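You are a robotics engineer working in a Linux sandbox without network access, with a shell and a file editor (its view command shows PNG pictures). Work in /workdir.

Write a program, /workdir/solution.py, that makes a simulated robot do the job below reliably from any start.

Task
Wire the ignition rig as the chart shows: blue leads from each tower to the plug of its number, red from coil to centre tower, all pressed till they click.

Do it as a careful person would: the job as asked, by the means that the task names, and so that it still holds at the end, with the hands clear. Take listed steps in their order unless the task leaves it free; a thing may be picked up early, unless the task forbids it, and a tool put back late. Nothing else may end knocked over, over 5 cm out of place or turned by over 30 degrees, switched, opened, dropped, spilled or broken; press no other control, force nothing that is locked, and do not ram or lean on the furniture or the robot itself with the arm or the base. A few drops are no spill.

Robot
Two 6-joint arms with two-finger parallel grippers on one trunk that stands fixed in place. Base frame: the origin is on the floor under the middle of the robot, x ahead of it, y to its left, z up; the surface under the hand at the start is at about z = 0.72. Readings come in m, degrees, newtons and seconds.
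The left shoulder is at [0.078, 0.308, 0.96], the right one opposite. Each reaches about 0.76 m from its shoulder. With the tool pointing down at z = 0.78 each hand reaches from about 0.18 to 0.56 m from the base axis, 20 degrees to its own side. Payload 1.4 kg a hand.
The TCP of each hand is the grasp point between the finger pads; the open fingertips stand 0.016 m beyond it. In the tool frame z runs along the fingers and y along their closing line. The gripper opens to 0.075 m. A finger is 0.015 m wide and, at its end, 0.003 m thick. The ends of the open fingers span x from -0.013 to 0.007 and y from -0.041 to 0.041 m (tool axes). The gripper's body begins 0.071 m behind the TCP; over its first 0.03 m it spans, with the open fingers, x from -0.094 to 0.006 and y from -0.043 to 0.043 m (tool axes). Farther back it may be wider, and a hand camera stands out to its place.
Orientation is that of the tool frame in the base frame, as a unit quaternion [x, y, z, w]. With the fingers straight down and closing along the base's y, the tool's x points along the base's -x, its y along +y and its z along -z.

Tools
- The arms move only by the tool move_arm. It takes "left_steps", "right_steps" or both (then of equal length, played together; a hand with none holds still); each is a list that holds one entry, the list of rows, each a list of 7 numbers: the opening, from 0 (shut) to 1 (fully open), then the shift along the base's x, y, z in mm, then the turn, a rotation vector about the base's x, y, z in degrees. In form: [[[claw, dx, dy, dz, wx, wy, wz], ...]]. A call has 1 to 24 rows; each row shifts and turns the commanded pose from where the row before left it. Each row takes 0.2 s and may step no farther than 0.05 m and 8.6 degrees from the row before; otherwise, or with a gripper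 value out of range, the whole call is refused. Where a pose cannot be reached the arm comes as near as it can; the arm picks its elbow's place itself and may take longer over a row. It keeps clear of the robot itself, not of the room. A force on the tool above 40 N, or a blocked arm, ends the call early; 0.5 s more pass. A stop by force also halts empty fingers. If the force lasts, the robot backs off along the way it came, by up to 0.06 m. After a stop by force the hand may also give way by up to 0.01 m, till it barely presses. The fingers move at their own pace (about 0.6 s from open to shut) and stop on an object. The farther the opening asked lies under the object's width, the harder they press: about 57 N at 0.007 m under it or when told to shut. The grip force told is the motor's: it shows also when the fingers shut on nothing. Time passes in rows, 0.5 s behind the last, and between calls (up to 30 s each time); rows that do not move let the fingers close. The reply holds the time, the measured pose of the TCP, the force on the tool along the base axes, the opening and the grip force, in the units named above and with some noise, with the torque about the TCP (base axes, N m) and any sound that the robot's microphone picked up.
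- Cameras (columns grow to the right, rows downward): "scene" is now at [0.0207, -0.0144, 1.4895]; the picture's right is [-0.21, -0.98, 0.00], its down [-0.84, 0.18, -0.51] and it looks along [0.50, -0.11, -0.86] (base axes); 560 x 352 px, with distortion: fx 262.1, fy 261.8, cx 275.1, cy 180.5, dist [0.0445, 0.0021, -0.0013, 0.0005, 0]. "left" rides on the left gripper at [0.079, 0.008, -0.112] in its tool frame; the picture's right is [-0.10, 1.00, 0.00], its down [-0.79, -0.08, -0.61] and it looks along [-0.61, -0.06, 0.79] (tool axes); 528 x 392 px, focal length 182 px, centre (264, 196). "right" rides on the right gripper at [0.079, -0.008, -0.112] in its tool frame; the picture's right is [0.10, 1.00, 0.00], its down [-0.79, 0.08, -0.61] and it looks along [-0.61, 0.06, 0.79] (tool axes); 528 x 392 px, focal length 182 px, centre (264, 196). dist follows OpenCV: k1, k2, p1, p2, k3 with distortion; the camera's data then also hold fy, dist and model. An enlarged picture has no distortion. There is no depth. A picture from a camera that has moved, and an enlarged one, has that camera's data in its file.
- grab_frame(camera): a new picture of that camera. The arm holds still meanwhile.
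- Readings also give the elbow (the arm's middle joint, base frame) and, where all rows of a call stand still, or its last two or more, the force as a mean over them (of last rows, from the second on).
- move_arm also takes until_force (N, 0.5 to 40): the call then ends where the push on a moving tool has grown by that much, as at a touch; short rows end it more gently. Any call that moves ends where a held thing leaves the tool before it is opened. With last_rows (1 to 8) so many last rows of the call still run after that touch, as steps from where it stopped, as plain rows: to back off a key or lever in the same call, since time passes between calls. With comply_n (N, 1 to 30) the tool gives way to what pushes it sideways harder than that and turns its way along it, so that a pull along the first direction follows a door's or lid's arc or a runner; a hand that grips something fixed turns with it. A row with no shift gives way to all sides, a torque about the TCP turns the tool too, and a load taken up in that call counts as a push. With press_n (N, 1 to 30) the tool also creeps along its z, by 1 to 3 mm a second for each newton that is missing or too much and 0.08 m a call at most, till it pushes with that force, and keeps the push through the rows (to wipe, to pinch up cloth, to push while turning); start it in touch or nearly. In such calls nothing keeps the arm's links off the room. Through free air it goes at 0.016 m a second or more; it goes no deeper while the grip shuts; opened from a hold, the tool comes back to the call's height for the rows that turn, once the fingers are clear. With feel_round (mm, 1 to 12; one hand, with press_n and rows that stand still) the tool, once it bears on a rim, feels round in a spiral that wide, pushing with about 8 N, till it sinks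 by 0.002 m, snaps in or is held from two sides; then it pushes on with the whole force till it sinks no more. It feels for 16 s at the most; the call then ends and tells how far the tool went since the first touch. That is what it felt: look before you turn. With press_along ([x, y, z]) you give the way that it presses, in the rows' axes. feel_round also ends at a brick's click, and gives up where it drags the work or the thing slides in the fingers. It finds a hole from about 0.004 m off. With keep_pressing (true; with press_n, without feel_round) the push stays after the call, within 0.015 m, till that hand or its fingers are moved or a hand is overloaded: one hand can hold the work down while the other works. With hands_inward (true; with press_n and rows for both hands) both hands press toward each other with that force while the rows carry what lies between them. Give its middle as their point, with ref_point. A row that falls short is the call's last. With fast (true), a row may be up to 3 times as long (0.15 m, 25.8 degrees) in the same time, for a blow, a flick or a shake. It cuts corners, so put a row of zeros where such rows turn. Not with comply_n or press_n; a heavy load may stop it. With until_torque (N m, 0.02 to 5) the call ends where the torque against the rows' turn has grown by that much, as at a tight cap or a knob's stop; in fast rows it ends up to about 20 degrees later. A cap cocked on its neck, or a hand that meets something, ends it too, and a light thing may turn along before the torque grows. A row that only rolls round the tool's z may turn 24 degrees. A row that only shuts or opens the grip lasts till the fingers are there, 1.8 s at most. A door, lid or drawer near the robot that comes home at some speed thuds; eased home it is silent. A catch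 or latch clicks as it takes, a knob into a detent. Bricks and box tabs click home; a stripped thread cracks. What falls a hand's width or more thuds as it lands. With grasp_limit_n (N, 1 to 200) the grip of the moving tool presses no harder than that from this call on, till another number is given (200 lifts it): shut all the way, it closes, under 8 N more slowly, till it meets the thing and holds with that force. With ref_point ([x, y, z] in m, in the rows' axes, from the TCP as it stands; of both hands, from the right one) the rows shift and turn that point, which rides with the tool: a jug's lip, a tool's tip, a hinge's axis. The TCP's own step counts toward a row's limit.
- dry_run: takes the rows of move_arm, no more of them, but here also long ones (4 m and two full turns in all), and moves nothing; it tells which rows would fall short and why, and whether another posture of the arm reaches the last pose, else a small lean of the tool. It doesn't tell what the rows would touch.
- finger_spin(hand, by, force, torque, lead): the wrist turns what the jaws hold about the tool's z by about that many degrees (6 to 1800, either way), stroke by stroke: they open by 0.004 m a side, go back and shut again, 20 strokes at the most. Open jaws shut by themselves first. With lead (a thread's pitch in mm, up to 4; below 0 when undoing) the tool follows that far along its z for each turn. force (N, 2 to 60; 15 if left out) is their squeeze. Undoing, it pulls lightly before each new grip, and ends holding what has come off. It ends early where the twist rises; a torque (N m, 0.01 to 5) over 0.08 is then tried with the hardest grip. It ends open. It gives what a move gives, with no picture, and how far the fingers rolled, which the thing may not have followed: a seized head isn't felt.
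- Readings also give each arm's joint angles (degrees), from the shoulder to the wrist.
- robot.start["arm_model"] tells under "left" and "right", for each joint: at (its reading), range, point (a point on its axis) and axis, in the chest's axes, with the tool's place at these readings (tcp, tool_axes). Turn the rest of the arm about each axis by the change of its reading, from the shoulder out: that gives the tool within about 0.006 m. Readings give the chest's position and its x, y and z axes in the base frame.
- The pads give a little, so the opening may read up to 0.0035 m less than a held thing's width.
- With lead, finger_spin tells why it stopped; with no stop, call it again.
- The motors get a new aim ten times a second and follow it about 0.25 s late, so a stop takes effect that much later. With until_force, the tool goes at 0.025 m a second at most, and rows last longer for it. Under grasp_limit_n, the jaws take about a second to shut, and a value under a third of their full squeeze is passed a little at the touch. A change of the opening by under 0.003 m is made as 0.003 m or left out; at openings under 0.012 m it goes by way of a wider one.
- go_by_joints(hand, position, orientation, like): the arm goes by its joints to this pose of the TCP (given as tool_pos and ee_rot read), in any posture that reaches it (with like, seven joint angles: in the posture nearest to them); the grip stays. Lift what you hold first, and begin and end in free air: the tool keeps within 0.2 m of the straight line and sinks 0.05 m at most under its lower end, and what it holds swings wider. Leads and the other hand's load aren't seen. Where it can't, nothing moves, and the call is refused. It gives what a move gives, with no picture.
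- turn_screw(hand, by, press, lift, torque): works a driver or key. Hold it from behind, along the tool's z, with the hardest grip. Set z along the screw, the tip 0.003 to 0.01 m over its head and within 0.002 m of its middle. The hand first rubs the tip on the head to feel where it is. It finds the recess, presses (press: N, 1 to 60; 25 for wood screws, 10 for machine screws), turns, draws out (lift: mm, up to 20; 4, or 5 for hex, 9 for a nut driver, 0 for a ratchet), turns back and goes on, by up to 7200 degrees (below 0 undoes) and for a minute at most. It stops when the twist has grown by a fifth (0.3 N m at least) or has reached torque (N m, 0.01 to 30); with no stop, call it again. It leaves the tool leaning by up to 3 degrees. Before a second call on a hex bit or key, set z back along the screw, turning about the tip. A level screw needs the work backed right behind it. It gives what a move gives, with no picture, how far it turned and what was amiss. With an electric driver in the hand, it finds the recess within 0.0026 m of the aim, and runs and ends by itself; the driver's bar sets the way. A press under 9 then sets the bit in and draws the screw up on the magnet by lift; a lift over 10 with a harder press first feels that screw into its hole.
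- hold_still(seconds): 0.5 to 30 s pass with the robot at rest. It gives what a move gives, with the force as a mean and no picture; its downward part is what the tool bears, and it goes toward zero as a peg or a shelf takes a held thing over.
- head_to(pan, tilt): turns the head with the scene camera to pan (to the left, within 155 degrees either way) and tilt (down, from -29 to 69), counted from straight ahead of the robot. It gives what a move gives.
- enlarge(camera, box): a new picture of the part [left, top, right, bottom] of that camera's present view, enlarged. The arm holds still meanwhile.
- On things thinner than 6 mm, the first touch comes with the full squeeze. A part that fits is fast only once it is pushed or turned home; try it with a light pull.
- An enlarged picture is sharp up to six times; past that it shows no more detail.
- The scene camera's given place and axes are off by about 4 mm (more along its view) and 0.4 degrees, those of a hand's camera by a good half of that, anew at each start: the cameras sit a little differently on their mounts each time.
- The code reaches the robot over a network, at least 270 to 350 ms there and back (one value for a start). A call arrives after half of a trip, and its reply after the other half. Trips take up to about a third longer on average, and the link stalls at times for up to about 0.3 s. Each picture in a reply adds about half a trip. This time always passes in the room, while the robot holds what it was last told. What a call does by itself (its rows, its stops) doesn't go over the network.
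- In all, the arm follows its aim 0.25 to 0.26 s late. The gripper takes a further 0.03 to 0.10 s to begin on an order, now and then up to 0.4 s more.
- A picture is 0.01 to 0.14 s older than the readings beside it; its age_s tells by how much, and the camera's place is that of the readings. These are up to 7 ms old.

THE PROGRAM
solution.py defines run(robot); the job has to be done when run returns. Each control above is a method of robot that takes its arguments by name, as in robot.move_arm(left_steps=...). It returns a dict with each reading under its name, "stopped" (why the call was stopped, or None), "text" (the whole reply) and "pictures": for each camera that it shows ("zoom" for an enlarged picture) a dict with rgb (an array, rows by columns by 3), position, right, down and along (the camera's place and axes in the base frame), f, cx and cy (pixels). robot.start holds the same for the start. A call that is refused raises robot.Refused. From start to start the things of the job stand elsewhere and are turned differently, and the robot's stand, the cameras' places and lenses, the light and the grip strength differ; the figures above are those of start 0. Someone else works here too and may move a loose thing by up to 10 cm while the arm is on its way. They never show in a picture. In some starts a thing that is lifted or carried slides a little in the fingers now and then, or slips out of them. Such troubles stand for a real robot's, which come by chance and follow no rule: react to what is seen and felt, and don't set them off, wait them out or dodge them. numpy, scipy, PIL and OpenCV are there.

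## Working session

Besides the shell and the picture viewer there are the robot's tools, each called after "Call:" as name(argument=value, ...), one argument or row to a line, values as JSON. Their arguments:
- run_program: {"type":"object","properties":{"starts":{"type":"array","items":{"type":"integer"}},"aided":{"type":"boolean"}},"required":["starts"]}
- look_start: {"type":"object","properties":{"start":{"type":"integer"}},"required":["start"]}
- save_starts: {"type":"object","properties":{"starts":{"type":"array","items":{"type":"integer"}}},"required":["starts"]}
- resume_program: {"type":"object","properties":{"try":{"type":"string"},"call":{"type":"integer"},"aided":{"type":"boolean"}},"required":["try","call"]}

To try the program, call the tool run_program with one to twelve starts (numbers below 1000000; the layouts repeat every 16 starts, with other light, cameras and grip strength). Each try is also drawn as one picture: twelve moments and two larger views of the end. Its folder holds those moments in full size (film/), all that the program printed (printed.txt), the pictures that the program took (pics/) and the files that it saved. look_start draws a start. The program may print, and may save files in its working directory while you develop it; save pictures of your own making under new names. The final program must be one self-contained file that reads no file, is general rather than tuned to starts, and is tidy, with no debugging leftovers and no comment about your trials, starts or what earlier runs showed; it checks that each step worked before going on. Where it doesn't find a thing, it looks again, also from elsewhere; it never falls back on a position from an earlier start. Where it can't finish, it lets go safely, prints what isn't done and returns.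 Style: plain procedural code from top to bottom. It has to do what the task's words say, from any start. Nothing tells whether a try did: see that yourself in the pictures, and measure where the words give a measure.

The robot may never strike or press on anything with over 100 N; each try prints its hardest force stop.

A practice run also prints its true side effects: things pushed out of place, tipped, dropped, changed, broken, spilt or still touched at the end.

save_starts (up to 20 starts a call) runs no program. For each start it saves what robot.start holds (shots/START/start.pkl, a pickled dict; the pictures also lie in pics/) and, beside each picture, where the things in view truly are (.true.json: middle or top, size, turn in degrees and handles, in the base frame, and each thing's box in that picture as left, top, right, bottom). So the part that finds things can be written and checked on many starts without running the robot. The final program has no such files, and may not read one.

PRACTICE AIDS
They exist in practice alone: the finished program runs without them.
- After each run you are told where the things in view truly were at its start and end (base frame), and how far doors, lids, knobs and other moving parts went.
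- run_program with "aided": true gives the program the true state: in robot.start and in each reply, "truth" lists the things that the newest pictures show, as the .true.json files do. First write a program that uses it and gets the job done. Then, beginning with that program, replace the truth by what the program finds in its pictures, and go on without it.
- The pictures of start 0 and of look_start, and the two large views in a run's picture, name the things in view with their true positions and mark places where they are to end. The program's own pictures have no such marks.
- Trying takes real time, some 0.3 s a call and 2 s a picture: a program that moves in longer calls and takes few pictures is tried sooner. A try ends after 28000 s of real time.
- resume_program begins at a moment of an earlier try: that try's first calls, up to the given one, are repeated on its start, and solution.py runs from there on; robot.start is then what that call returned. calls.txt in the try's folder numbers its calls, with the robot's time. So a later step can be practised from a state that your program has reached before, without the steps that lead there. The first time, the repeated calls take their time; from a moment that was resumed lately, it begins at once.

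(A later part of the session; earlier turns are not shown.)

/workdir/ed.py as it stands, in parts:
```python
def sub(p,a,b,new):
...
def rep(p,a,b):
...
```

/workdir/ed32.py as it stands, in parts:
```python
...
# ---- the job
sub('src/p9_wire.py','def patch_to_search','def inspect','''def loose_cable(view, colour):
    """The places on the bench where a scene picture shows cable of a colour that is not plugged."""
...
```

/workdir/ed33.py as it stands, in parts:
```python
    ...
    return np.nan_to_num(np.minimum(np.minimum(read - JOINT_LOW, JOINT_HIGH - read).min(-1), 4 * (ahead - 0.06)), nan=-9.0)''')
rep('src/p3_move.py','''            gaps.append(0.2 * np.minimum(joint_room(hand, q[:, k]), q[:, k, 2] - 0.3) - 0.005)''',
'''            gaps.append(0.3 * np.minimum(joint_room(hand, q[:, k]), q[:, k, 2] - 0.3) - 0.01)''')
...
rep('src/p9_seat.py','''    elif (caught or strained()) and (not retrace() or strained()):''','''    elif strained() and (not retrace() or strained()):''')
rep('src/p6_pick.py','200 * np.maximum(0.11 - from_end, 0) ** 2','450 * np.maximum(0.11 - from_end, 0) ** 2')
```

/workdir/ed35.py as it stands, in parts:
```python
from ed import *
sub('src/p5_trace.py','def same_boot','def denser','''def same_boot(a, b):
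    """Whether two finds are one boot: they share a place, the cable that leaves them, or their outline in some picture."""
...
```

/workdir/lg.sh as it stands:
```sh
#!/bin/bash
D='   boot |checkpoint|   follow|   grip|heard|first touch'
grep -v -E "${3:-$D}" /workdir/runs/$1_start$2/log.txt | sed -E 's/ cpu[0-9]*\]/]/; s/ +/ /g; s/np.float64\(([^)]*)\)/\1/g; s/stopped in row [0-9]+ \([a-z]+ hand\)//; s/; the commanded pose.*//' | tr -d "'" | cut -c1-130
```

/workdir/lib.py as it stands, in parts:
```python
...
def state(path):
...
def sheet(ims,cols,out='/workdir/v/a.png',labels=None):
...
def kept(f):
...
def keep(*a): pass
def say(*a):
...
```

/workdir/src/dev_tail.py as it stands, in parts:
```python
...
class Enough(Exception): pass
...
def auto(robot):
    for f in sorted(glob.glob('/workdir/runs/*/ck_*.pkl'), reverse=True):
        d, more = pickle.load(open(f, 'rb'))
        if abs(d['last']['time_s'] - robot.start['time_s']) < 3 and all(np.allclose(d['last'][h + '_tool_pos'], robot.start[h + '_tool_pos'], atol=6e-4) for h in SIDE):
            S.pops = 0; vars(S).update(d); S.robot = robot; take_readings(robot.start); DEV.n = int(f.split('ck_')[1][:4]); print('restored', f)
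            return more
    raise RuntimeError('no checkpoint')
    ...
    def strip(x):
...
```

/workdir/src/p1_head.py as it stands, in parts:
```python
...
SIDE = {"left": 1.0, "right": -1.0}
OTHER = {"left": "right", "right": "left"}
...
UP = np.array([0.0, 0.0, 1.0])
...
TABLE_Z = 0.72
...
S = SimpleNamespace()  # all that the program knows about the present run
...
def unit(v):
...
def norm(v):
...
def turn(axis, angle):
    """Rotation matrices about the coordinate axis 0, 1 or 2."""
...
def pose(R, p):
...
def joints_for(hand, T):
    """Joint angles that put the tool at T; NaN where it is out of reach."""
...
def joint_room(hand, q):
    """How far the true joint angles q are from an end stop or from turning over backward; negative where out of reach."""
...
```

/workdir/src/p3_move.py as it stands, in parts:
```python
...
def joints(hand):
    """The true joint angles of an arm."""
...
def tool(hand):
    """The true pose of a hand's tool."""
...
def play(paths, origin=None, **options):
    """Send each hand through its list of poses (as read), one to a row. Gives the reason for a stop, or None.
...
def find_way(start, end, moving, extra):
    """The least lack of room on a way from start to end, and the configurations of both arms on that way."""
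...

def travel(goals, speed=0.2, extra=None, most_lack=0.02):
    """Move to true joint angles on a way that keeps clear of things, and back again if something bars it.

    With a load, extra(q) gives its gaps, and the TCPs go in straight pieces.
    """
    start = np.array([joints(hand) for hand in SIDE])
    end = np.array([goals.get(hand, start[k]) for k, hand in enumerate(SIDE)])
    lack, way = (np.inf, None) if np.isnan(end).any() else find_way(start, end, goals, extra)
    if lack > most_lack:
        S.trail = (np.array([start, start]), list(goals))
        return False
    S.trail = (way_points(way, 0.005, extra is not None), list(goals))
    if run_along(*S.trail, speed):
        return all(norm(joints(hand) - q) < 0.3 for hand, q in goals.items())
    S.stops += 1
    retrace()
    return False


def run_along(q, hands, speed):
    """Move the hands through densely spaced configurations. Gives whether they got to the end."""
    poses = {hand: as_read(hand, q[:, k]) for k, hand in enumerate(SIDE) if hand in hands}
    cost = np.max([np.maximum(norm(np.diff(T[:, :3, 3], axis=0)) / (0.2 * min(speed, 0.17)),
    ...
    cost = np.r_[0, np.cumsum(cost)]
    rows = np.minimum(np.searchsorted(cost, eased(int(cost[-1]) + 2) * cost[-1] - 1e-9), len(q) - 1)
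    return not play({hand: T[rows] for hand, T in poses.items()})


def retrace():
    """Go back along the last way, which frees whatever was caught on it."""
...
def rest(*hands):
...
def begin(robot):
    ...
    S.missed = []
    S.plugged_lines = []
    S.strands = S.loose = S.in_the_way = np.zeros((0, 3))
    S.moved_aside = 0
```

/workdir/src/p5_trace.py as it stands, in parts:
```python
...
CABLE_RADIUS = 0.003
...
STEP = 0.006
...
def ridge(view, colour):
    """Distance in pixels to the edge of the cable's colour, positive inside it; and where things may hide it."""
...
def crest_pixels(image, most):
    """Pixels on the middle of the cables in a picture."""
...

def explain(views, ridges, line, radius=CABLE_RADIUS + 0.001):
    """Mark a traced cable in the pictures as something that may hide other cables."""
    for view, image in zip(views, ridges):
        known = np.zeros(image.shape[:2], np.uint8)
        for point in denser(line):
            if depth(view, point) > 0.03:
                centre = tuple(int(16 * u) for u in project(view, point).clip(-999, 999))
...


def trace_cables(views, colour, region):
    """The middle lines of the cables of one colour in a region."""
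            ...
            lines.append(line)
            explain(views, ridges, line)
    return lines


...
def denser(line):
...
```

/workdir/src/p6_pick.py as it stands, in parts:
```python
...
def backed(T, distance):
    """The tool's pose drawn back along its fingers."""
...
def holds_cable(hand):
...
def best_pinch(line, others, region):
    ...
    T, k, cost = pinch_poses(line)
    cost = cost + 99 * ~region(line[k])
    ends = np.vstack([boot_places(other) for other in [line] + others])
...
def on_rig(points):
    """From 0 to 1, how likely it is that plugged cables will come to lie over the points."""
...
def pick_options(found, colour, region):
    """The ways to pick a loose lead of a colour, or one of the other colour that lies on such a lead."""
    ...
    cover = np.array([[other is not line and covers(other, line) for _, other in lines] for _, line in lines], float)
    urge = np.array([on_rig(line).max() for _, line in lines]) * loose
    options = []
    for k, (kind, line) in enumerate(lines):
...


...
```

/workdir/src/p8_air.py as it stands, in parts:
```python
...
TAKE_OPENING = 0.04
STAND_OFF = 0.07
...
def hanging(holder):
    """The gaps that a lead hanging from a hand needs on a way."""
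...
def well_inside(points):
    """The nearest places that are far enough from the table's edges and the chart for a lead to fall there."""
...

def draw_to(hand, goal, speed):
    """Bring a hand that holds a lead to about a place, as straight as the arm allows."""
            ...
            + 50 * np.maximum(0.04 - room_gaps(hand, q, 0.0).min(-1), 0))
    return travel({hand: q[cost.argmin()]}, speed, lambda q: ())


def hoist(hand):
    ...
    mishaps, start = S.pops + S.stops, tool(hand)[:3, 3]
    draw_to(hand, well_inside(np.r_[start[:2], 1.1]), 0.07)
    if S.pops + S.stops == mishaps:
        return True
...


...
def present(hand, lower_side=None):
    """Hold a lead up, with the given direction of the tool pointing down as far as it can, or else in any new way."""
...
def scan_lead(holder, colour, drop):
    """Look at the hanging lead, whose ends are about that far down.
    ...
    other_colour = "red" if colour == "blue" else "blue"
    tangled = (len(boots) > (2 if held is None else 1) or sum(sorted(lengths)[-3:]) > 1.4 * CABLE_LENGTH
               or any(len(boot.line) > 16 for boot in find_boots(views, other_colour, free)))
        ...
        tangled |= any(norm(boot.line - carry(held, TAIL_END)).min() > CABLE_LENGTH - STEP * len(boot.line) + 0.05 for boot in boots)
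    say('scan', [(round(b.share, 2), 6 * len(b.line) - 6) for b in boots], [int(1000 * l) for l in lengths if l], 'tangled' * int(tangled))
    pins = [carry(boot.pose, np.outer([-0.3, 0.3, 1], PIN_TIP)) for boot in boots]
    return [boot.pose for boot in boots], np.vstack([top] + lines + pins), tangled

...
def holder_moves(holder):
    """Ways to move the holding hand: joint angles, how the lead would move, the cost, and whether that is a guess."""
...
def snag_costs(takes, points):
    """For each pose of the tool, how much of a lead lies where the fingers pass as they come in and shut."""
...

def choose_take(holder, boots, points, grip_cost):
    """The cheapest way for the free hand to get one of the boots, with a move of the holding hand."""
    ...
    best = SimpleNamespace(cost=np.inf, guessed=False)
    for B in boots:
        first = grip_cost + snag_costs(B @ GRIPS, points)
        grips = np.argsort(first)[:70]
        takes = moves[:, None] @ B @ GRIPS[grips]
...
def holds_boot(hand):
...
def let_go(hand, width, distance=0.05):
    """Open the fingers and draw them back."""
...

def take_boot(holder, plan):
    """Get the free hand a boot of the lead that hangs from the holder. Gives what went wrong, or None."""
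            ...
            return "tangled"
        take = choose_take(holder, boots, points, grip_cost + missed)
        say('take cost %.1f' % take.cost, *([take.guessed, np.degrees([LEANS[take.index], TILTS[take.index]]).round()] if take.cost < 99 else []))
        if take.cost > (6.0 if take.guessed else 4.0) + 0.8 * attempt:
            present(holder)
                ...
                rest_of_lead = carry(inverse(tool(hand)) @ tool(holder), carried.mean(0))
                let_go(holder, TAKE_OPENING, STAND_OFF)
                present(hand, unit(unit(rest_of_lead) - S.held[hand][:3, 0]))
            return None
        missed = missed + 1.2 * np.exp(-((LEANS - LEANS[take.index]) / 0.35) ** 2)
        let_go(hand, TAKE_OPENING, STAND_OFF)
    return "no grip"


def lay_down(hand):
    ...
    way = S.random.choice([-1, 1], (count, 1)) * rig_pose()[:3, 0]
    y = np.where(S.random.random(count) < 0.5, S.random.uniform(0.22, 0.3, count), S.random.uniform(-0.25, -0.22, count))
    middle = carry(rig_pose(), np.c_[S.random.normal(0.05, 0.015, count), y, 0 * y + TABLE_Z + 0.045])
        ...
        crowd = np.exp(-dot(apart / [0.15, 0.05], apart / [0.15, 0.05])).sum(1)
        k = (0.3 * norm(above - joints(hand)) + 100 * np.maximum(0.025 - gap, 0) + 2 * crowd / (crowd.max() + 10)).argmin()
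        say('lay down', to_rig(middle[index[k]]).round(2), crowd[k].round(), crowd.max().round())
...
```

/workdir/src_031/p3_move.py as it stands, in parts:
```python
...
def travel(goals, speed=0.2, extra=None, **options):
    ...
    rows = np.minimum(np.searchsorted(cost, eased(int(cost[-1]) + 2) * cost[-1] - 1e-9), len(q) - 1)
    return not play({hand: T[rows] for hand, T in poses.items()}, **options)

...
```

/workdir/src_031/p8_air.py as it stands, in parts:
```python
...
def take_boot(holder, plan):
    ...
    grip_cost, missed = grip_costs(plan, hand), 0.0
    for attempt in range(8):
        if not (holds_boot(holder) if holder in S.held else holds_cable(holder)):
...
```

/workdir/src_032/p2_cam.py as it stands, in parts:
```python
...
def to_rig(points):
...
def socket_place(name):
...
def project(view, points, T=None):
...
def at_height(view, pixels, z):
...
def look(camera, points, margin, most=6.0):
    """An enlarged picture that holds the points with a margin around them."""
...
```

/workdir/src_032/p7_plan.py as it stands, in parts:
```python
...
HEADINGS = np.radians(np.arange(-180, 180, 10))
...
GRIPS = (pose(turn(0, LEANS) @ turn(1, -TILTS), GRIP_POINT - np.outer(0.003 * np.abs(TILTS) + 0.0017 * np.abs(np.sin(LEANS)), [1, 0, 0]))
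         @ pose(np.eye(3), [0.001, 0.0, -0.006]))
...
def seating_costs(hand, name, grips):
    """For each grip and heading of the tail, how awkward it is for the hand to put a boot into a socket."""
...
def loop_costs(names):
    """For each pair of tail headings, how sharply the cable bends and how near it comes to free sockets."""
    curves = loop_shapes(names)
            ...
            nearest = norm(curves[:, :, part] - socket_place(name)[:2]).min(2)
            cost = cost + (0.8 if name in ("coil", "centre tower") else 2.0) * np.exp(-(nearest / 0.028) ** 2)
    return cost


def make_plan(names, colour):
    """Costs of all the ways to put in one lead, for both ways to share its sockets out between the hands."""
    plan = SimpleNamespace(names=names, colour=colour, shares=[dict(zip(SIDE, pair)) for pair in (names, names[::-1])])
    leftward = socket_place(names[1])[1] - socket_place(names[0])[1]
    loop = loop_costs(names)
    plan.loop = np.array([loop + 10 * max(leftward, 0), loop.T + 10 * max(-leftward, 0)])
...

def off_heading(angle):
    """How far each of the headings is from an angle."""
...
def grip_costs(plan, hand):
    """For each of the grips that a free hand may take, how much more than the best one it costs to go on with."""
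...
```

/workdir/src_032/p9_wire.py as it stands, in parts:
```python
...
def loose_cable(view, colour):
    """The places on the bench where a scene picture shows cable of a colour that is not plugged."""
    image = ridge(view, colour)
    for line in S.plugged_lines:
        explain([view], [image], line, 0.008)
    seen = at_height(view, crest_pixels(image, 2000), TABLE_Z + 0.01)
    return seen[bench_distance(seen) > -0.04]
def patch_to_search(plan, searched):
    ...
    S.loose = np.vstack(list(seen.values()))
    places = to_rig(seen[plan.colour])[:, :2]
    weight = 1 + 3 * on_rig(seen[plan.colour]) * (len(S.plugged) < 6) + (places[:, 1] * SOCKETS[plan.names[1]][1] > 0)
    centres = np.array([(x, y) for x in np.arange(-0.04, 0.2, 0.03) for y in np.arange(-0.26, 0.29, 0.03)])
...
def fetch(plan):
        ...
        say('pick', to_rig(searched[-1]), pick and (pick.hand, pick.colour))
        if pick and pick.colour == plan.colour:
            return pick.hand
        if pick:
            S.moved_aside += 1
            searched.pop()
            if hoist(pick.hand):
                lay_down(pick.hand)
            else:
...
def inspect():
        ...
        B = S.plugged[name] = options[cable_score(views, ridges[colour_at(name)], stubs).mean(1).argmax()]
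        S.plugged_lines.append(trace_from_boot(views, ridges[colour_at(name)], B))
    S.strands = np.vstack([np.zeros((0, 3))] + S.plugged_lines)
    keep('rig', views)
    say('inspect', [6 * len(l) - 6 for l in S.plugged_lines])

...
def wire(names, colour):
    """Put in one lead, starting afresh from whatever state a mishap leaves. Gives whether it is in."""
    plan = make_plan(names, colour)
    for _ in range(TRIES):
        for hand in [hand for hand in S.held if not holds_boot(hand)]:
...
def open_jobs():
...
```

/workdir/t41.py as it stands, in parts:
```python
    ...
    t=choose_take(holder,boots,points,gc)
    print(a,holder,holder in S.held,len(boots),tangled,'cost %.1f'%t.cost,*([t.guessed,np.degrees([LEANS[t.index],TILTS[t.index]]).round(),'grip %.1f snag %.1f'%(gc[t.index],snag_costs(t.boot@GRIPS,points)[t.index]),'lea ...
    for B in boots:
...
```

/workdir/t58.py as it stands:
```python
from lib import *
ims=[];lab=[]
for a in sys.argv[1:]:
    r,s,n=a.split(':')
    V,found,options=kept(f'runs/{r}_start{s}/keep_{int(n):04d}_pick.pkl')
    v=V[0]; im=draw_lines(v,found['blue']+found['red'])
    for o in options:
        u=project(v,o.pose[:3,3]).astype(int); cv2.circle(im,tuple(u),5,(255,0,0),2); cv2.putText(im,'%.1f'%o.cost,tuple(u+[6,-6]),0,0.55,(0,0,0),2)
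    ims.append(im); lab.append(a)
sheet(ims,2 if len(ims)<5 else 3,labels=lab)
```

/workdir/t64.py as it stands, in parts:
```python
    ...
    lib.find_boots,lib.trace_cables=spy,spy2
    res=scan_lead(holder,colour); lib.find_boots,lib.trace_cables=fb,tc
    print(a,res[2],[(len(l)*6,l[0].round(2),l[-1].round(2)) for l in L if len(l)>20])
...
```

```bash
cd /workdir && sed -i 's/sum(sorted(lengths)\[-3:\]) > 1.4 \* CABLE_LENGTH/sum(sorted(lengths)[-2:]) > 1.5 * CABLE_LENGTH/' src/p8_air.py; pkill -f t65.py; cat t65a.txt t65b.txt | python3 -c "
import sys,re
for l in sys.stdin:
    m=re.search(r'\] \[([0-9, ]*)\] ',l)
    if not m: print(l); continue
    v=sorted(map(int,m.group(1).split(','))) if m.group(1) else []
    if sum(v[-2:])>400 or 'OLD' in l: print(sum(v[-2:]),l.strip())
" | sort -n | cut -c1-120; ls runs/03[12]_start*/keep*air.pkl | wc -l
```

```text
222 031:10:304 held [(0.79, 222)] [222] 222  OLD
366 031:11:287 held [(0.87, 306)] [312, 54, 48] 414  OLD
366 032:12:86 cab [(0.66, 282), (0.69, 96)] [288, 6, 66, 78] 432 NEW OLD
384 031:9:119 cab [(0.49, 138), (0.61, 114), (0.74, 234)] [144, 120, 240] 504 NEW OLD
402 032:12:367 cab [(0.79, 288), (0.74, 288)] [288, 102, 114, 78, 60] 504 NEW
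408 031:2:266 cab [(0.82, 246), (0.72, 222)] [252, 108, 156, 24, 132] 540 NEW
408 032:1:656 cab [(0.83, 306), (0.82, 294)] [312, 96] 408
420 031:10:370 cab [(0.73, 288), (0.63, 174)] [270, 150, 42] 462 NEW
438 031:11:256 cab [(0.75, 306)] [312, 126, 78] 516 NEW
438 032:10:84 cab [(0.72, 288), (0.54, 72), (0.77, 180)] [270, 54, 168] 492 NEW OLD
456 031:6:85 cab [(0.6, 150)] [156, 300, 84] 540 NEW OLD
462 031:10:83 cab [(0.76, 180), (0.73, 294)] [174, 288, 36] 498 NEW OLD
468 031:2:334 cab [(0.84, 216), (0.73, 294)] [222, 90, 78, 246, 60, 12] 558 NEW OLD
474 031:2:298 held [(0.76, 294)] [276, 198, 42] 516 NEW OLD
528 032:12:328 cab [(0.64, 306), (0.59, 306), (0.62, 306)] [306, 36, 222, 84] 612 NEW OLD
582 031:9:77 cab [(0.52, 306), (0.66, 300)] [312, 270, 36] 618 NEW OLD
600 031:7:87 cab [(0.89, 300), (0.78, 306), (0.89, 288)] [306, 294, 114] 714 NEW OLD
606 031:9:308 cab [(0.78, 306), (0.68, 306), (0.85, 306), (0.9, 306)] [312, 294, 24, 30, 24] 636 NEW OLD
612 031:2:228 cab [(0.88, 306), (0.86, 306), (0.67, 72)] [300, 312, 66, 18] 678 NEW OLD
202
```

```bash
cd /workdir && cat > ed37.py <<'E'
from ed import *
P='src/p8_air.py'
sub(P,'def take_boot','        take = choose_take','''def lies_in_the_way(names, held_lead):
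    """Whether a loose cable lies between two sockets, where a lead would trap it. Its places are noted."""
    course = np.linspace(*map(socket_place, names), 12) - 0.02 * UP
    view = look("scene", course, 0.09)
    pixels = np.vstack([loose_pixels(view, colour, S.plugged_lines + [held_lead]) for colour in ("blue", "red")])
    apart = norm(pixels[:, None] - project(view, course)) / view.scale
    near = apart.min(1) < 0.04
    length = STEP * len(np.unique(np.floor(pixels[near] / view.scale / STEP), axis=0))
    keep('way', view, pixels, near); say('in the way', round(length, 3))
    S.in_the_way = course[apart.argmin(1)[near & (length > 0.09)]]
    return length > 0.09


def take_boot(holder, plan):
    """Get the free hand a boot of the lead that hangs from the holder. Gives what went wrong, or None."""
    hand = OTHER[holder]
    grip_cost, missed, drop = grip_costs(plan, hand), 0.0, 0.19 if holder in S.held else 0.08
    for attempt in range(10):
        if not (holds_boot(holder) if holder in S.held else holds_cable(holder)):
            return "lost"
        boots, points, tangled = scan_lead(holder, plan.colour, drop)
        drop = np.clip(0.72 * (points[0, 2] - points[:, 2].min()), 0.16 if holder in S.held else 0.07, 0.22)
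        if tangled:
            return "tangled"
        if plan.clearings < 2 and lies_in_the_way(plan.names, points):
            plan.clearings += 1
            return "in the way"
''')
rep(P,'''                let_go(holder, TAKE_OPENING, STAND_OFF)
                present(''','''                let_go(holder, TAKE_OPENING, STAND_OFF)
                travel({holder: S.rest[holder]}, extra=hanging(hand), most_lack=0.005)
                present(''')
rep(P,'''        let_go(hand, TAKE_OPENING, STAND_OFF)
    return "no grip"''','''        let_go(hand, TAKE_OPENING, STAND_OFF)
        retrace()
    return "no grip"''')
rep(P,'''S.random.uniform(-0.25, -0.22, count))''','''S.random.uniform(-0.235, -0.21, count))''')
sub(P,'''        k = (0.3 * norm(above - joints(hand))''','''    let_go(hand, TAKE_OPENING, STAND_OFF)
    rest(hand)''','''        cost = 0.3 * norm(above - joints(hand)) + 100 * np.maximum(0.025 - gap, 0) + 2 * crowd / (crowd.max() + 10)
        for k in np.argsort(cost)[:20:5]:
            say('lay down', to_rig(middle[index[k]]).round(2), crowd[k].round(), crowd.max().round())
            draw_to(hand, np.r_[high[index[k], :2, 3], tool(hand)[2, 3]], 0.1)
            if travel({hand: above[k]}, 0.1, lambda q: ()) and travel({hand: q[k]}, 0.07, lambda q: ()):
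                break
''')
rep('src/p5_trace.py','''        for point in denser(line):
            if depth''','''        for point in points:
            if depth''')
rep('src/p5_trace.py','''def explain(views, ridges, line, radius=CABLE_RADIUS + 0.001):
    """Mark a traced cable in''','''def explain(views, ridges, points, radius=CABLE_RADIUS + 0.001):
    """Mark the points of a traced cable in''')
rep('src/p5_trace.py','explain(views, ridges, line)\n','explain(views, ridges, denser(line))\n')
rep('src/p5_trace.py','def trace_cables','''def loose_pixels(view, colour, known):
    """The pixels on the middle of cables of a colour, other than the cables whose points are known."""
    image = ridge(view, colour)
    explain([view], [image], known, 0.009)
    return crest_pixels(image, 2000)


def trace_cables''')
rep(P,'S.plugged_lines + [held_lead])','np.vstack([S.strands, held_lead]))')
W='src/p9_wire.py'
rep(W,'''    image = ridge(view, colour)
    for line in S.plugged_lines:
        explain([view], [image], line, 0.008)
    seen = at_height(view, crest_pixels(image, 2000), TABLE_Z + 0.01)''','''    seen = at_height(view, loose_pixels(view, colour, S.strands), TABLE_Z + 0.01)''')
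rep(W,'''    S.plugged_lines = []
    for name''','''    lines = [np.zeros((0, 3))]
    for name''')
rep(W,'S.plugged_lines.append(trace','lines.append(trace')
rep(W,'S.strands = np.vstack([np.zeros((0, 3))] + S.plugged_lines)','S.strands = np.vstack(lines)')
rep(W,'for l in S.plugged_lines','for l in lines[1:]')
rep('src/p3_move.py','    S.plugged_lines = []\n','')
rep(W,'''    places = to_rig(seen[plan.colour])[:, :2]
''','''    if len(S.in_the_way) and not searched:
        return np.r_[S.in_the_way[:, :2].mean(0), TABLE_Z + 0.005]
    places = to_rig(seen[plan.colour])[:, :2]
''')
rep(W,'''        if pick and pick.colour == plan.colour:
            return pick.hand''','''        if pick:
            S.in_the_way = np.zeros((0, 3))
        if pick and pick.colour == plan.colour:
            weigh_loops(plan)
            return pick.hand''')
Q='src/p7_plan.py'
sub(Q,'def make_plan','def off_heading','''def weigh_loops(plan):
    """Note what each course of the cable costs, with the loose leads lying as they do now."""
    leftward = socket_place(plan.names[1])[1] - socket_place(plan.names[0])[1]
    loop = loop_costs(plan.names)
    plan.loop = np.array([loop + 10 * max(leftward, 0), loop.T + 10 * max(-leftward, 0)])


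def make_plan(names, colour):
    """Costs of all the ways to put in one lead, for both ways to share its sockets out between the hands."""
    plan = SimpleNamespace(names=names, colour=colour, shares=[dict(zip(SIDE, pair)) for pair in (names, names[::-1])], clearings=0)
    plan.seating = {hand: np.array([seating_costs(hand, share[hand], GRIPS) for share in plan.shares]) for hand in SIDE}
    plan.failed = {name: np.zeros(len(HEADINGS)) for name in names}
    weigh_loops(plan)
    return plan


''')
rep(Q,'''how sharply the cable bends and how near it comes to free sockets."""''','''how sharply the cable bends and how near it comes to free sockets and loose leads."""''')
rep(Q,'''np.exp(-(nearest / 0.028) ** 2)
    return cost''','''np.exp(-(nearest / 0.028) ** 2)
    loose = S.loose[np.abs(to_rig(S.loose)[:, 1]) > 0.16, :2]
    return cost + 0.2 * np.exp(-(cKDTree(loose).query(curves)[0] / 0.02) ** 2).sum(2).clip(max=5)''')
rep('src/p6_pick.py','''    urge = np.array([on_rig(line).max() for _, line in lines]) * loose
''','''    urge = np.array([on_rig(line).max() + 3 * (norm(line[:, None, :2] - S.in_the_way[:, :2]) < 0.045).any() for _, line in lines]) * loose
''')
E
python3 ed37.py; cat > t66.py <<'E'
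from lib import *
import lib
ims=[];lab=[]
lib.keep=lambda tag,*a: K.append(a)
for f in sorted(glob.glob('runs/03[12]_start*/keep*rig.pkl')):
    V,=kept(f); K=[]
    lib.look=lambda *a:V[0]
    res=[]
    for names,c in open_jobs():
        lib.say=lambda *a: res.append('%s %d'%(names[1][-1],1000*a[1]))
        lies_in_the_way(names,np.zeros((0,3)))
    print(f[5:31],res)
    v,px,near=K[0]; im=v.rgb.copy()
    for p in px: im[p[1],p[0]]=(255,255,0)
    ims.append(cv2.resize(im,(400,250))); lab.append(f[5:8]+f[14:16]+' '+f[-11:-8])
sheet(ims[-16:],4,labels=lab[-16:])
E
python3 t66.py
```

```text
031_start10/keep_0237_rig. ['2 0', '5 0', '6 0', '3 0', '4 0', 'r 6']
031_start11/keep_0225_rig. ['2 0', '5 0', '6 0', '3 0', '4 0', 'r 36']
031_start13/keep_0219_rig. ['2 84', '5 0', '6 0', '3 108', '4 0', 'r 18']
031_start14/keep_0417_rig. ['2 0', '5 0', '6 0', '3 0', '4 6', 'r 72']
031_start15/keep_0229_rig. ['2 0', '5 0', '6 0', '3 0', '4 42', 'r 18']
031_start2/keep_0195_rig.p ['2 0', '5 0', '6 0', '3 0', '4 0', 'r 36']
031_start5/keep_0268_rig.p ['2 0', '5 0', '6 0', '3 0', '4 0', 'r 24']
031_start6/keep_0298_rig.p ['2 0', '5 18', '6 0', '3 0', '4 0', 'r 18']
031_start7/keep_0282_rig.p ['2 0', '5 0', '6 0', '3 0', '4 0', 'r 18']
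031_start8/keep_0306_rig.p ['2 0', '5 0', '6 30', '3 0', '4 0', 'r 24']
031_start9/keep_0278_rig.p ['2 12', '5 0', '6 0', '3 0', '4 54', 'r 30']
032_start1/keep_0227_rig.p ['2 0', '5 0', '6 0', '3 0', '4 54', 'r 36']
032_start1/keep_0419_rig.p ['5 0', '6 0', '3 0', '4 54', 'r 36']
032_start1/keep_0624_rig.p ['6 0', '3 0', '4 0', 'r 36']
032_start12/keep_0295_rig. ['2 0', '5 18', '6 48', '3 18', '4 84', 'r 144']
032_start12/keep_0514_rig. ['5 120', '6 162', '3 12', '4 168', 'r 150']
032_start12/keep_0659_rig. ['6 48', '3 18', '4 84', 'r 150']
032_start13/keep_0218_rig. ['2 78', '5 0', '6 0', '3 102', '4 0', 'r 12']
032_start14/keep_0290_rig. ['2 0', '5 0', '6 0', '3 0', '4 0', 'r 24']
032_start2/keep_0365_rig.p ['2 0', '5 0', '6 0', '3 0', '4 0', 'r 24']
032_start2/keep_0611_rig.p ['5 0', '6 0', '3 0', '4 12', 'r 24']
032_start3/keep_0288_rig.p ['2 66', '5 0', '6 0', '3 18', '4 0', 'r 18']
032_start4/keep_0235_rig.p ['2 0', '5 0', '6 12', '3 0', '4 0', 'r 0']
032_start5/keep_0269_rig.p ['2 0', '5 138', '6 132', '3 60', '4 84', 'r 36']
032_start5/keep_0480_rig.p ['5 0', '6 0', '3 78', '4 0', 'r 36']
032_start9/keep_0236_rig.p ['2 120', '5 204', '6 216', '3 210', '4 258', 'r 144']
032_start9/keep_0433_rig.p ['5 312', '6 276', '3 246', '4 270', 'r 114']
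032_start9/keep_0642_rig.p ['6 144', '3 174', '4 114', 'r 96']
```

View /workdir/v/a.png

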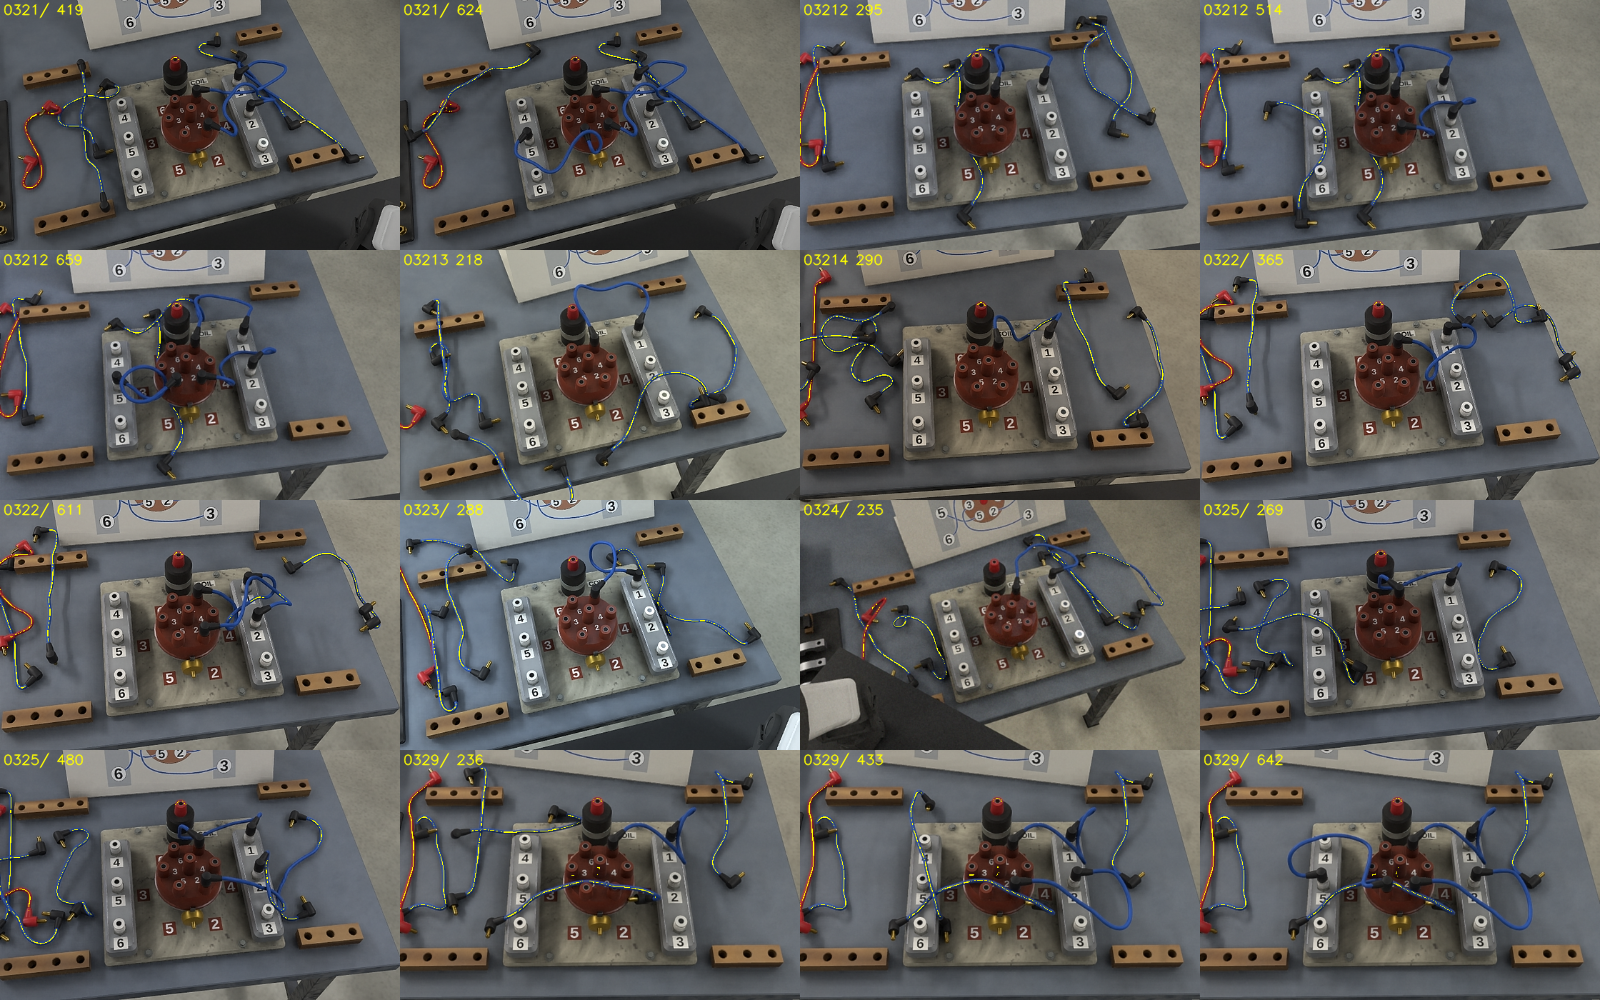

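```bash
cd /workdir && python3 t58.py $(ls runs/032_start12 | grep pick | sed -E 's/keep_0*([0-9]+)_.*/032:12:\1/'); ./lg.sh 032 12 | grep -E 'options|pick|lay'
```

```text
[65 162s] options [(b, 9.0), (b, 9.2), (b, -0.2)]
[77 179s] pick [ 0.1403 -0.2596 0.7247] (right, blue)
[88 213s] lay down [ 0.01 -0.24 0.76] 55.0 136.0
[105 250s] options [(b, 3.7), (b, 9.1), (b, 3.1)]
[119 276s] pick [ 0.1101 -0.2596 0.725 ] (right, blue)
[306 594s] options [(b, 4.5), (b, 4.5)]
[317 612s] pick [ 0.1401 -0.2599 0.7249] (right, blue)
[329 650s] lay down [0.07 0.23 0.76] 10.0 141.0
[346 688s] options [(b, -0.1), (b, 1.3), (b, 7.0), (b, -1.6), (b, 0.9)]
[357 708s] pick [0.0499 0.0997 0.7257] (left, blue)
[526 1004s] options [(b, 7.2), (b, -2.5), (b, 11.1), (b, 4.7), (b, 1.3)]
[537 1020s] pick [0.0201 0.0998 0.7249] (left, blue)
[670 1266s] options [(b, 8.5), (b, 11.6), (r, 10.7)]
[681 1284s] pick [0.1401 0.2799 0.725 ] (left, blue)
```

View /workdir/v/a.png

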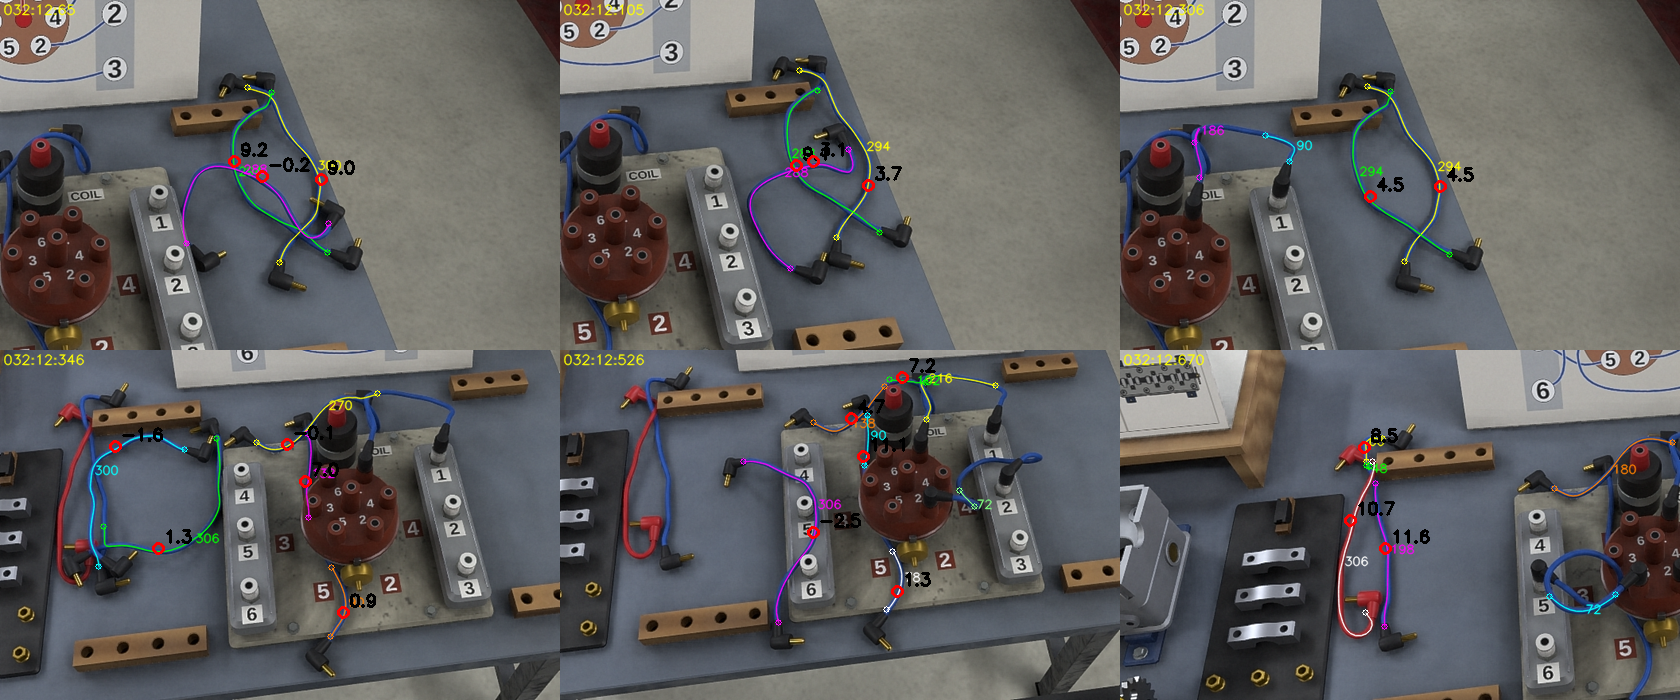

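```bash
cd /workdir && cat > ed38.py <<'E'
from ed import *
P='src/p8_air.py'
rep(P,'def draw_to(hand, goal, speed):','def draw_to(hand, goal, speed, **options):')
rep(P,'return travel({hand: q[cost.argmin()]}, speed, lambda q: ())','return travel({hand: q[cost.argmin()]}, speed, lambda q: (), **options)')
rep(P,'''    draw_to(hand, well_inside(np.r_[start[:2], 1.1]), 0.07)
''','''    care = {"until_force": min(20 + 6 * len(S.missed), 39)} if S.plugged or on_rig(start) else {}
    draw_to(hand, well_inside(np.r_[start[:2], 1.1]), 0.07, **care)
''')
M='src/p3_move.py'
rep(M,'def travel(goals, speed=0.2, extra=None, most_lack=0.02):','def travel(goals, speed=0.2, extra=None, most_lack=0.02, **options):')
rep(M,'if run_along(*S.trail, speed):','if run_along(*S.trail, speed, **options):')
rep(M,'def run_along(q, hands, speed):','def run_along(q, hands, speed, **options):')
rep(M,'return not play({hand: T[rows] for hand, T in poses.items()})','return not play({hand: T[rows] for hand, T in poses.items()}, **options)')
K='src/p6_pick.py'
rep(K,'''    urge = np.array([on_rig(line).max() + 3 * (norm(line[:, None, :2] - S.in_the_way[:, :2]) < 0.045).any() for _, line in lines]) * loose
''','''    urge = loose * [0.5 * on_rig(line).max() + 1.3 * on_rig(line).mean() + 3 * (norm(line[:, None, :2] - S.in_the_way[:, :2]) < 0.045).any()
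                    for _, line in lines]
''')
rep(K,'cost = cost + 99 * ~region(line[k])','cost = cost + 99 * (~region(line[k]) | (norm(line[k, None] - S.strands) < 0.009).any(1))')
W='src/p9_wire.py'
rep(W,'1 + 3 * on_rig(seen[plan.colour]) * (len(S.plugged) < 6)','1 + 8 * on_rig(seen[plan.colour]) * (not searched)')
rep(W,'''    plan = make_plan(names, colour)
''','''    plan, S.missed = make_plan(names, colour), []
''')
rep('src/dev_tail.py',"S.pops = 0; vars(S)","S.pops = S.stops = 0; S.in_the_way = np.zeros((0, 3)); vars(S)")
E
python3 ed38.py; sed -i 's/scan_lead(holder,colour)/scan_lead(holder,colour,0.1)/' t41.py t61.py t64.py; time python3 t41.py 2 032:13:279 032:13:289 032:13:298 032:13:307 032:12:728 032:1:263; cat > t67.py <<'E'
from lib import *
import lib
lib.call=lambda *a,**k: {'stopped':None}
# pick options with the new costs, way finding and lay_down offline
for a in ['032:12:346','032:12:526','032:9:247']:
    r,s,n=a.split(':')
    V,found,options=kept(f'runs/{r}_start{s}/keep_{int(n):04d}_pick.pkl'); S.in_the_way=np.zeros((0,3)); S.stops=0
    o=pick_options(found,'blue',lambda p:p[...,2]>0)
    print(a,[round(x.cost,1) for x in options],[round(x.cost,1) for x in o])
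state('032_start4/ck_0308'); q,hands=S.trail
t=time.time(); lack,way=find_way(q[0],q[-1],hands,hanging('right')); print(lack,np.degrees(np.array(way)[:,1]).round(),time.time()-t)
q2=q.copy(); q2[:,0]=S.rest['left']
t=time.time(); lack,way=find_way(q2[0],q2[-1],hands,hanging('right')); print(lack,np.degrees(np.array(way)[:,1]).round(),time.time()-t)
plan=make_plan(('tower 2','plug 2'),'blue'); print(plan.loop.min())
S.loose=np.zeros((0,3)); weigh_loops(plan); print(plan.loop.min())
E
python3 t67.py
```

```text
032:13:279 left True 1 False cost 10.8 True [120. -15.] grip 5.9 snag 2.8 least snag [np.float64(0.0)]
  pin [0.13 0.64 0.76] tail [ 0.45  0.64 -0.62] at [ 0.47 -0.    1.01]
032:13:289 left True 1 False cost 9.3 False [50. 10.] grip 0.7 snag 7.0 least snag [np.float64(0.0)]
  pin [-0.63 -0.31  0.71] tail [-0.66 -0.26 -0.7 ] at [ 0.46 -0.06  1.07]
032:13:298 left True 1 False cost 8.8 False [50. 30.] grip 1.6 snag 7.0 least snag [np.float64(0.0)]
  pin [0.29 0.68 0.67] tail [ 0.57  0.44 -0.69] at [ 0.46 -0.01  1.05]
032:13:307 left True 1 False cost 9.1 False [50. 10.] grip 0.7 snag 7.0 least snag [np.float64(0.0)]
  pin [-0.43 -0.52  0.74] tail [-0.55 -0.5  -0.67] at [ 0.47 -0.03  1.07]
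032:12:728 left False 2 False cost 4.6 True [-20.  10.] grip 0.0 snag 0.0 least snag [np.float64(3.4), np.float64(0.0)]
  pin [-0.49 -0.63 -0.6 ] tail [-0.06 -0.67  0.74] at [0.41 0.1  1.15]
  pin [-0.74 -0.66 -0.1 ] tail [-0.01 -0.13  0.99] at [0.46 0.2  0.96]
032:1:263 left False 2 False cost 5.0 True [-10.  10.] grip 0.1 snag 0.0 least snag [np.float64(0.3), np.float64(0.0)]
  pin [-0.6  -0.66 -0.45] tail [ 0.01 -0.57  0.82] at [ 0.39 -0.08  1.12]
  pin [-0.86 -0.51 -0.07] tail [ 0.05 -0.22  0.97] at [0.48 0.06 1.03]
032:12:346 [np.float64(-0.1), np.float64(1.3), np.float64(7.0), np.float64(-1.6), np.float64(0.9)] [np.float64(-2.0), np.float64(1.4), np.float64(5.8), np.float64(-1.8), np.float64(0.6)]
032:12:526 [np.float64(7.2), np.float64(-2.5), np.float64(11.1), np.float64(4.7), np.float64(1.3)] [np.float64(7.3), np.float64(-3.6), np.float64(11.5), np.float64(3.2), np.float64(1.1)]
032:9:247 [np.float64(0.1), np.float64(-1.6), np.float64(-2.4)] [np.float64(0.1), np.float64(-3.5), np.float64(-3.8)]
0.0 [[ 39.  37.  46.  37. 107.  78.]
 [ 41.  26.  44.  25. 108.  29.]
 [ 42.  23.  47.  26. 108. -53.]
 [ 57.  23.  51.  25. 108. -80.]] 0.4454829692840576
0.0 [[ 39.  37.  46.  37. 107.  78.]
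 [ 57.  23.  51.  25. 108. -80.]] 0.007915019989013672
0.39952006886594976
0.39938133159353545
real	0m56.385s
user	1m7.499s
sys	0m0.951s
```

```bash
cd /workdir && cat > t68.py <<'E'
from lib import *
import lib
V,holder,colour=kept('runs/032_start13/keep_0289_air.pkl')
lib.views_of_lead=lambda *a:V
boots,points,tangled=scan_lead(holder,colour,0.2)
B=boots[0]; sn=snag_costs(B@GRIPS,points); ok=np.flatnonzero(sn<2.5)
print('holder',tool(holder)[:3,3].round(2),'boot',B[:3,3].round(2))
for z in (1.0,1.05,1.1,1.15,1.2,1.25,1.3):
  row=[]
  for yaw in np.radians(np.arange(0,360,30)):
    best=-9
    for x in (0.35,0.43,0.5):
      for y in (-0.1,0,0.1):
        T=pose(turn(2,yaw)@B[:3,:3],[x,y,z])@GRIPS[ok]
        n,f=joints_for('right',T),joints_for('right',backed(T,STAND_OFF))
        room=np.minimum(np.minimum(joint_room('right',n),joint_room('right',f)+0.08),np.nan_to_num(n[...,2])-0.4)
        best=max(best,room.max())
    row.append(round(best,2))
  print(z,np.array(row))
q,moves,cost,guessed=holder_moves(holder)
z=(moves@B)[:,2,3]
for g in (0,1): print(g,(guessed==g).sum(),np.percentile(z[guessed==g],[5,50,80,95,99,100]).round(2))
E
python3 t68.py
```

```text
holder [0.39 0.06 1.26] boot [ 0.46 -0.06  1.07]
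1.0 [-1.17 -1.77 -1.43 -1.02 -0.69 -0.36 -0.35 -0.37 -0.4  -0.32 -0.2  -0.52]
1.05 [-0.89 -1.74 -1.42 -1.01 -0.64 -0.24 -0.35 -0.37 -0.36 -0.27 -0.13 -0.6 ]
1.1 [-0.86 -1.41 -1.06 -0.73 -0.27 -0.32 -0.35 -0.37 -0.36 -0.23 -0.08 -0.55]
1.15 [-0.82 -1.32 -1.01 -0.7  -0.29 -0.29 -0.35 -0.37 -0.36 -0.18 -0.01 -0.41]
1.2 [-0.74 -1.23 -0.92 -0.67 -0.21 -0.24 -0.35 -0.37 -0.28 -0.1   0.02 -0.35]
1.25 [-0.63 -1.1  -0.83 -0.6  -0.06 -0.24 -0.35 -0.37 -0.29 -0.07  0.08 -0.22]
1.3 [-0.49 -0.96 -0.73 -0.5  -0.03 -0.17 -0.34 -0.37 -0.24  0.02  0.12 -0.07]
0 550 [1.   1.06 1.1  1.14 1.17 1.2 ]
1 400 [1.02 1.08 1.13 1.18 1.25 1.27]
```

```bash
cd /workdir && cat > ed39.py <<'E'
from ed import *
P='src/p8_air.py'
rep(P,'return [boot.pose for boot in boots], np.vstack','return boots, np.vstack')
rep(P,'''def choose_take(holder, boots, points, grip_cost):''','''def curled_up(boot):
    """How far a boot's pin would point upward, out of a hand's reach, if the lead hung by its other end."""
    up = unit(boot.line[min(len(boot.line) - 1, 17)] - boot.pose[:3, 3])
    return max(up @ boot.pose[:3, 2] - 0.2, 0)


def choose_take(holder, boots, points, grip_cost):''')
rep(P,'''    for B in boots:
        first = grip_cost + snag_costs(B @ GRIPS, points)
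''','''    for boot in boots:
        B = boot.pose
        first = grip_cost + snag_costs(B @ GRIPS, points) + 7 * (max(map(curled_up, boots)) - curled_up(boot))
''')
rep(P,'for attempt in range(10):','for attempt in range(8):')
rep(P,'take.cost > (6.0 if take.guessed else 4.0) + 0.8 * attempt:','take.cost > 4 + 2 * take.guessed + 0.6 * attempt + 2 * plan.given_up:')
rep(P,'''    return "no grip"''','''    plan.given_up += 1
    return "no grip"''')
rep(P,"say('scan', [(round(b.share, 2), 6 * len(b.line) - 6) for b in boots]","say('scan', [(round(b.share, 2), 6 * len(b.line) - 6, round(curled_up(b), 1), round(b.pose[2, 2], 1)) for b in boots]")
rep('src/p7_plan.py',''' for pair in (names, names[::-1])], clearings=0)
''',''' for pair in (names, names[::-1])])
    plan.clearings = plan.given_up = 0
''')
rep('t41.py','snag_costs(B@GRIPS,points)+gc','snag_costs(B.pose@GRIPS,points)+gc')
rep('t41.py','    for B in boots:\n','    for b in boots:\n        B=b.pose; print("  curl %.2f"%curled_up(b),end="")\n')
E
python3 ed39.py; python3 t41.py 2 032:13:248 032:13:256 032:13:279 032:13:298 032:1:263 032:1:272 032:1:295 032:2:125 032:9:115 032:9:149 2>&1 | cut -c1-170
```

```text
032:13:248 right False 2 False cost 5.9 True [-50.   0.] grip 0.6 snag 0.2 least snag [np.float64(0.0), np.float64(0.9)]
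  curl 0.26  pin [ 0.43 -0.32 -0.85] tail [ 0.75 -0.4   0.53] at [0.34 0.08 1.17]
  curl 0.13  pin [-0.78  0.34  0.53] tail [-0.31  0.53 -0.79] at [0.45 0.01 1.04]
032:13:256 right False 1 False cost 1.7 False [-60.  30.] grip 1.2 snag 0.0 least snag [np.float64(0.0)]
  curl 0.21  pin [ 0.35  0.31 -0.89] tail [-0.8  -0.4  -0.45] at [ 0.55 -0.06  1.28]
032:13:279 left True 1 False cost 10.8 True [120. -15.] grip 5.9 snag 2.8 least snag [np.float64(0.0)]
  curl 0.28  pin [0.13 0.64 0.76] tail [ 0.45  0.64 -0.62] at [ 0.47 -0.    1.01]
032:13:298 left True 1 False cost 8.8 False [50. 30.] grip 1.6 snag 7.0 least snag [np.float64(0.0)]
  curl 0.19  pin [0.29 0.68 0.67] tail [ 0.57  0.44 -0.69] at [ 0.46 -0.01  1.05]
032:1:263 left False 2 False cost 5.0 True [-10.  10.] grip 0.1 snag 0.0 least snag [np.float64(0.3), np.float64(0.0)]
  curl 0.00  pin [-0.6  -0.66 -0.45] tail [ 0.01 -0.57  0.82] at [ 0.39 -0.08  1.12]
  curl 0.09  pin [-0.86 -0.51 -0.07] tail [ 0.05 -0.22  0.97] at [0.48 0.06 1.03]
032:1:272 left False 2 False cost 0.9 False [-20.  10.] grip 0.0 snag 0.0 least snag [np.float64(0.3), np.float64(0.0)]
  curl 0.19  pin [ 0.85  0.22 -0.48] tail [0.34 0.48 0.81] at [0.48 0.15 1.14]
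  curl 0.08  pin [ 1.   -0.03 -0.08] tail [0.09 0.23 0.97] at [0.34 0.09 1.06]
032:1:295 right True 1 False cost 2.6 True [-50.  30.] grip 0.7 snag 0.0 least snag [np.float64(0.1)]
  curl 0.00  pin [-0.24  0.28 -0.93] tail [-0.92  0.23  0.31] at [0.4  0.04 1.01]
Traceback (most recent call last):
  File "/workdir/t41.py", line 5, in <module>
    V,holder,colour=kept(f'runs/{r}_start{s}/keep_{int(n):04d}_air.pkl')
                    ~~~~^^^^^^^^^^^^^^^^^^^^^^^^^^^^^^^^^^^^^^^^^^^^^^^^
  File "/workdir/lib.py", line 36, in kept
    things,st=pickle.load(open(f,'rb')); take_readings(st['last']); vars(S).update(st); return things
                          ~~~~^^^^^^^^
FileNotFoundError: [Errno 2] No such file or directory: 'runs/032_start2/keep_0125_air.pkl'
```

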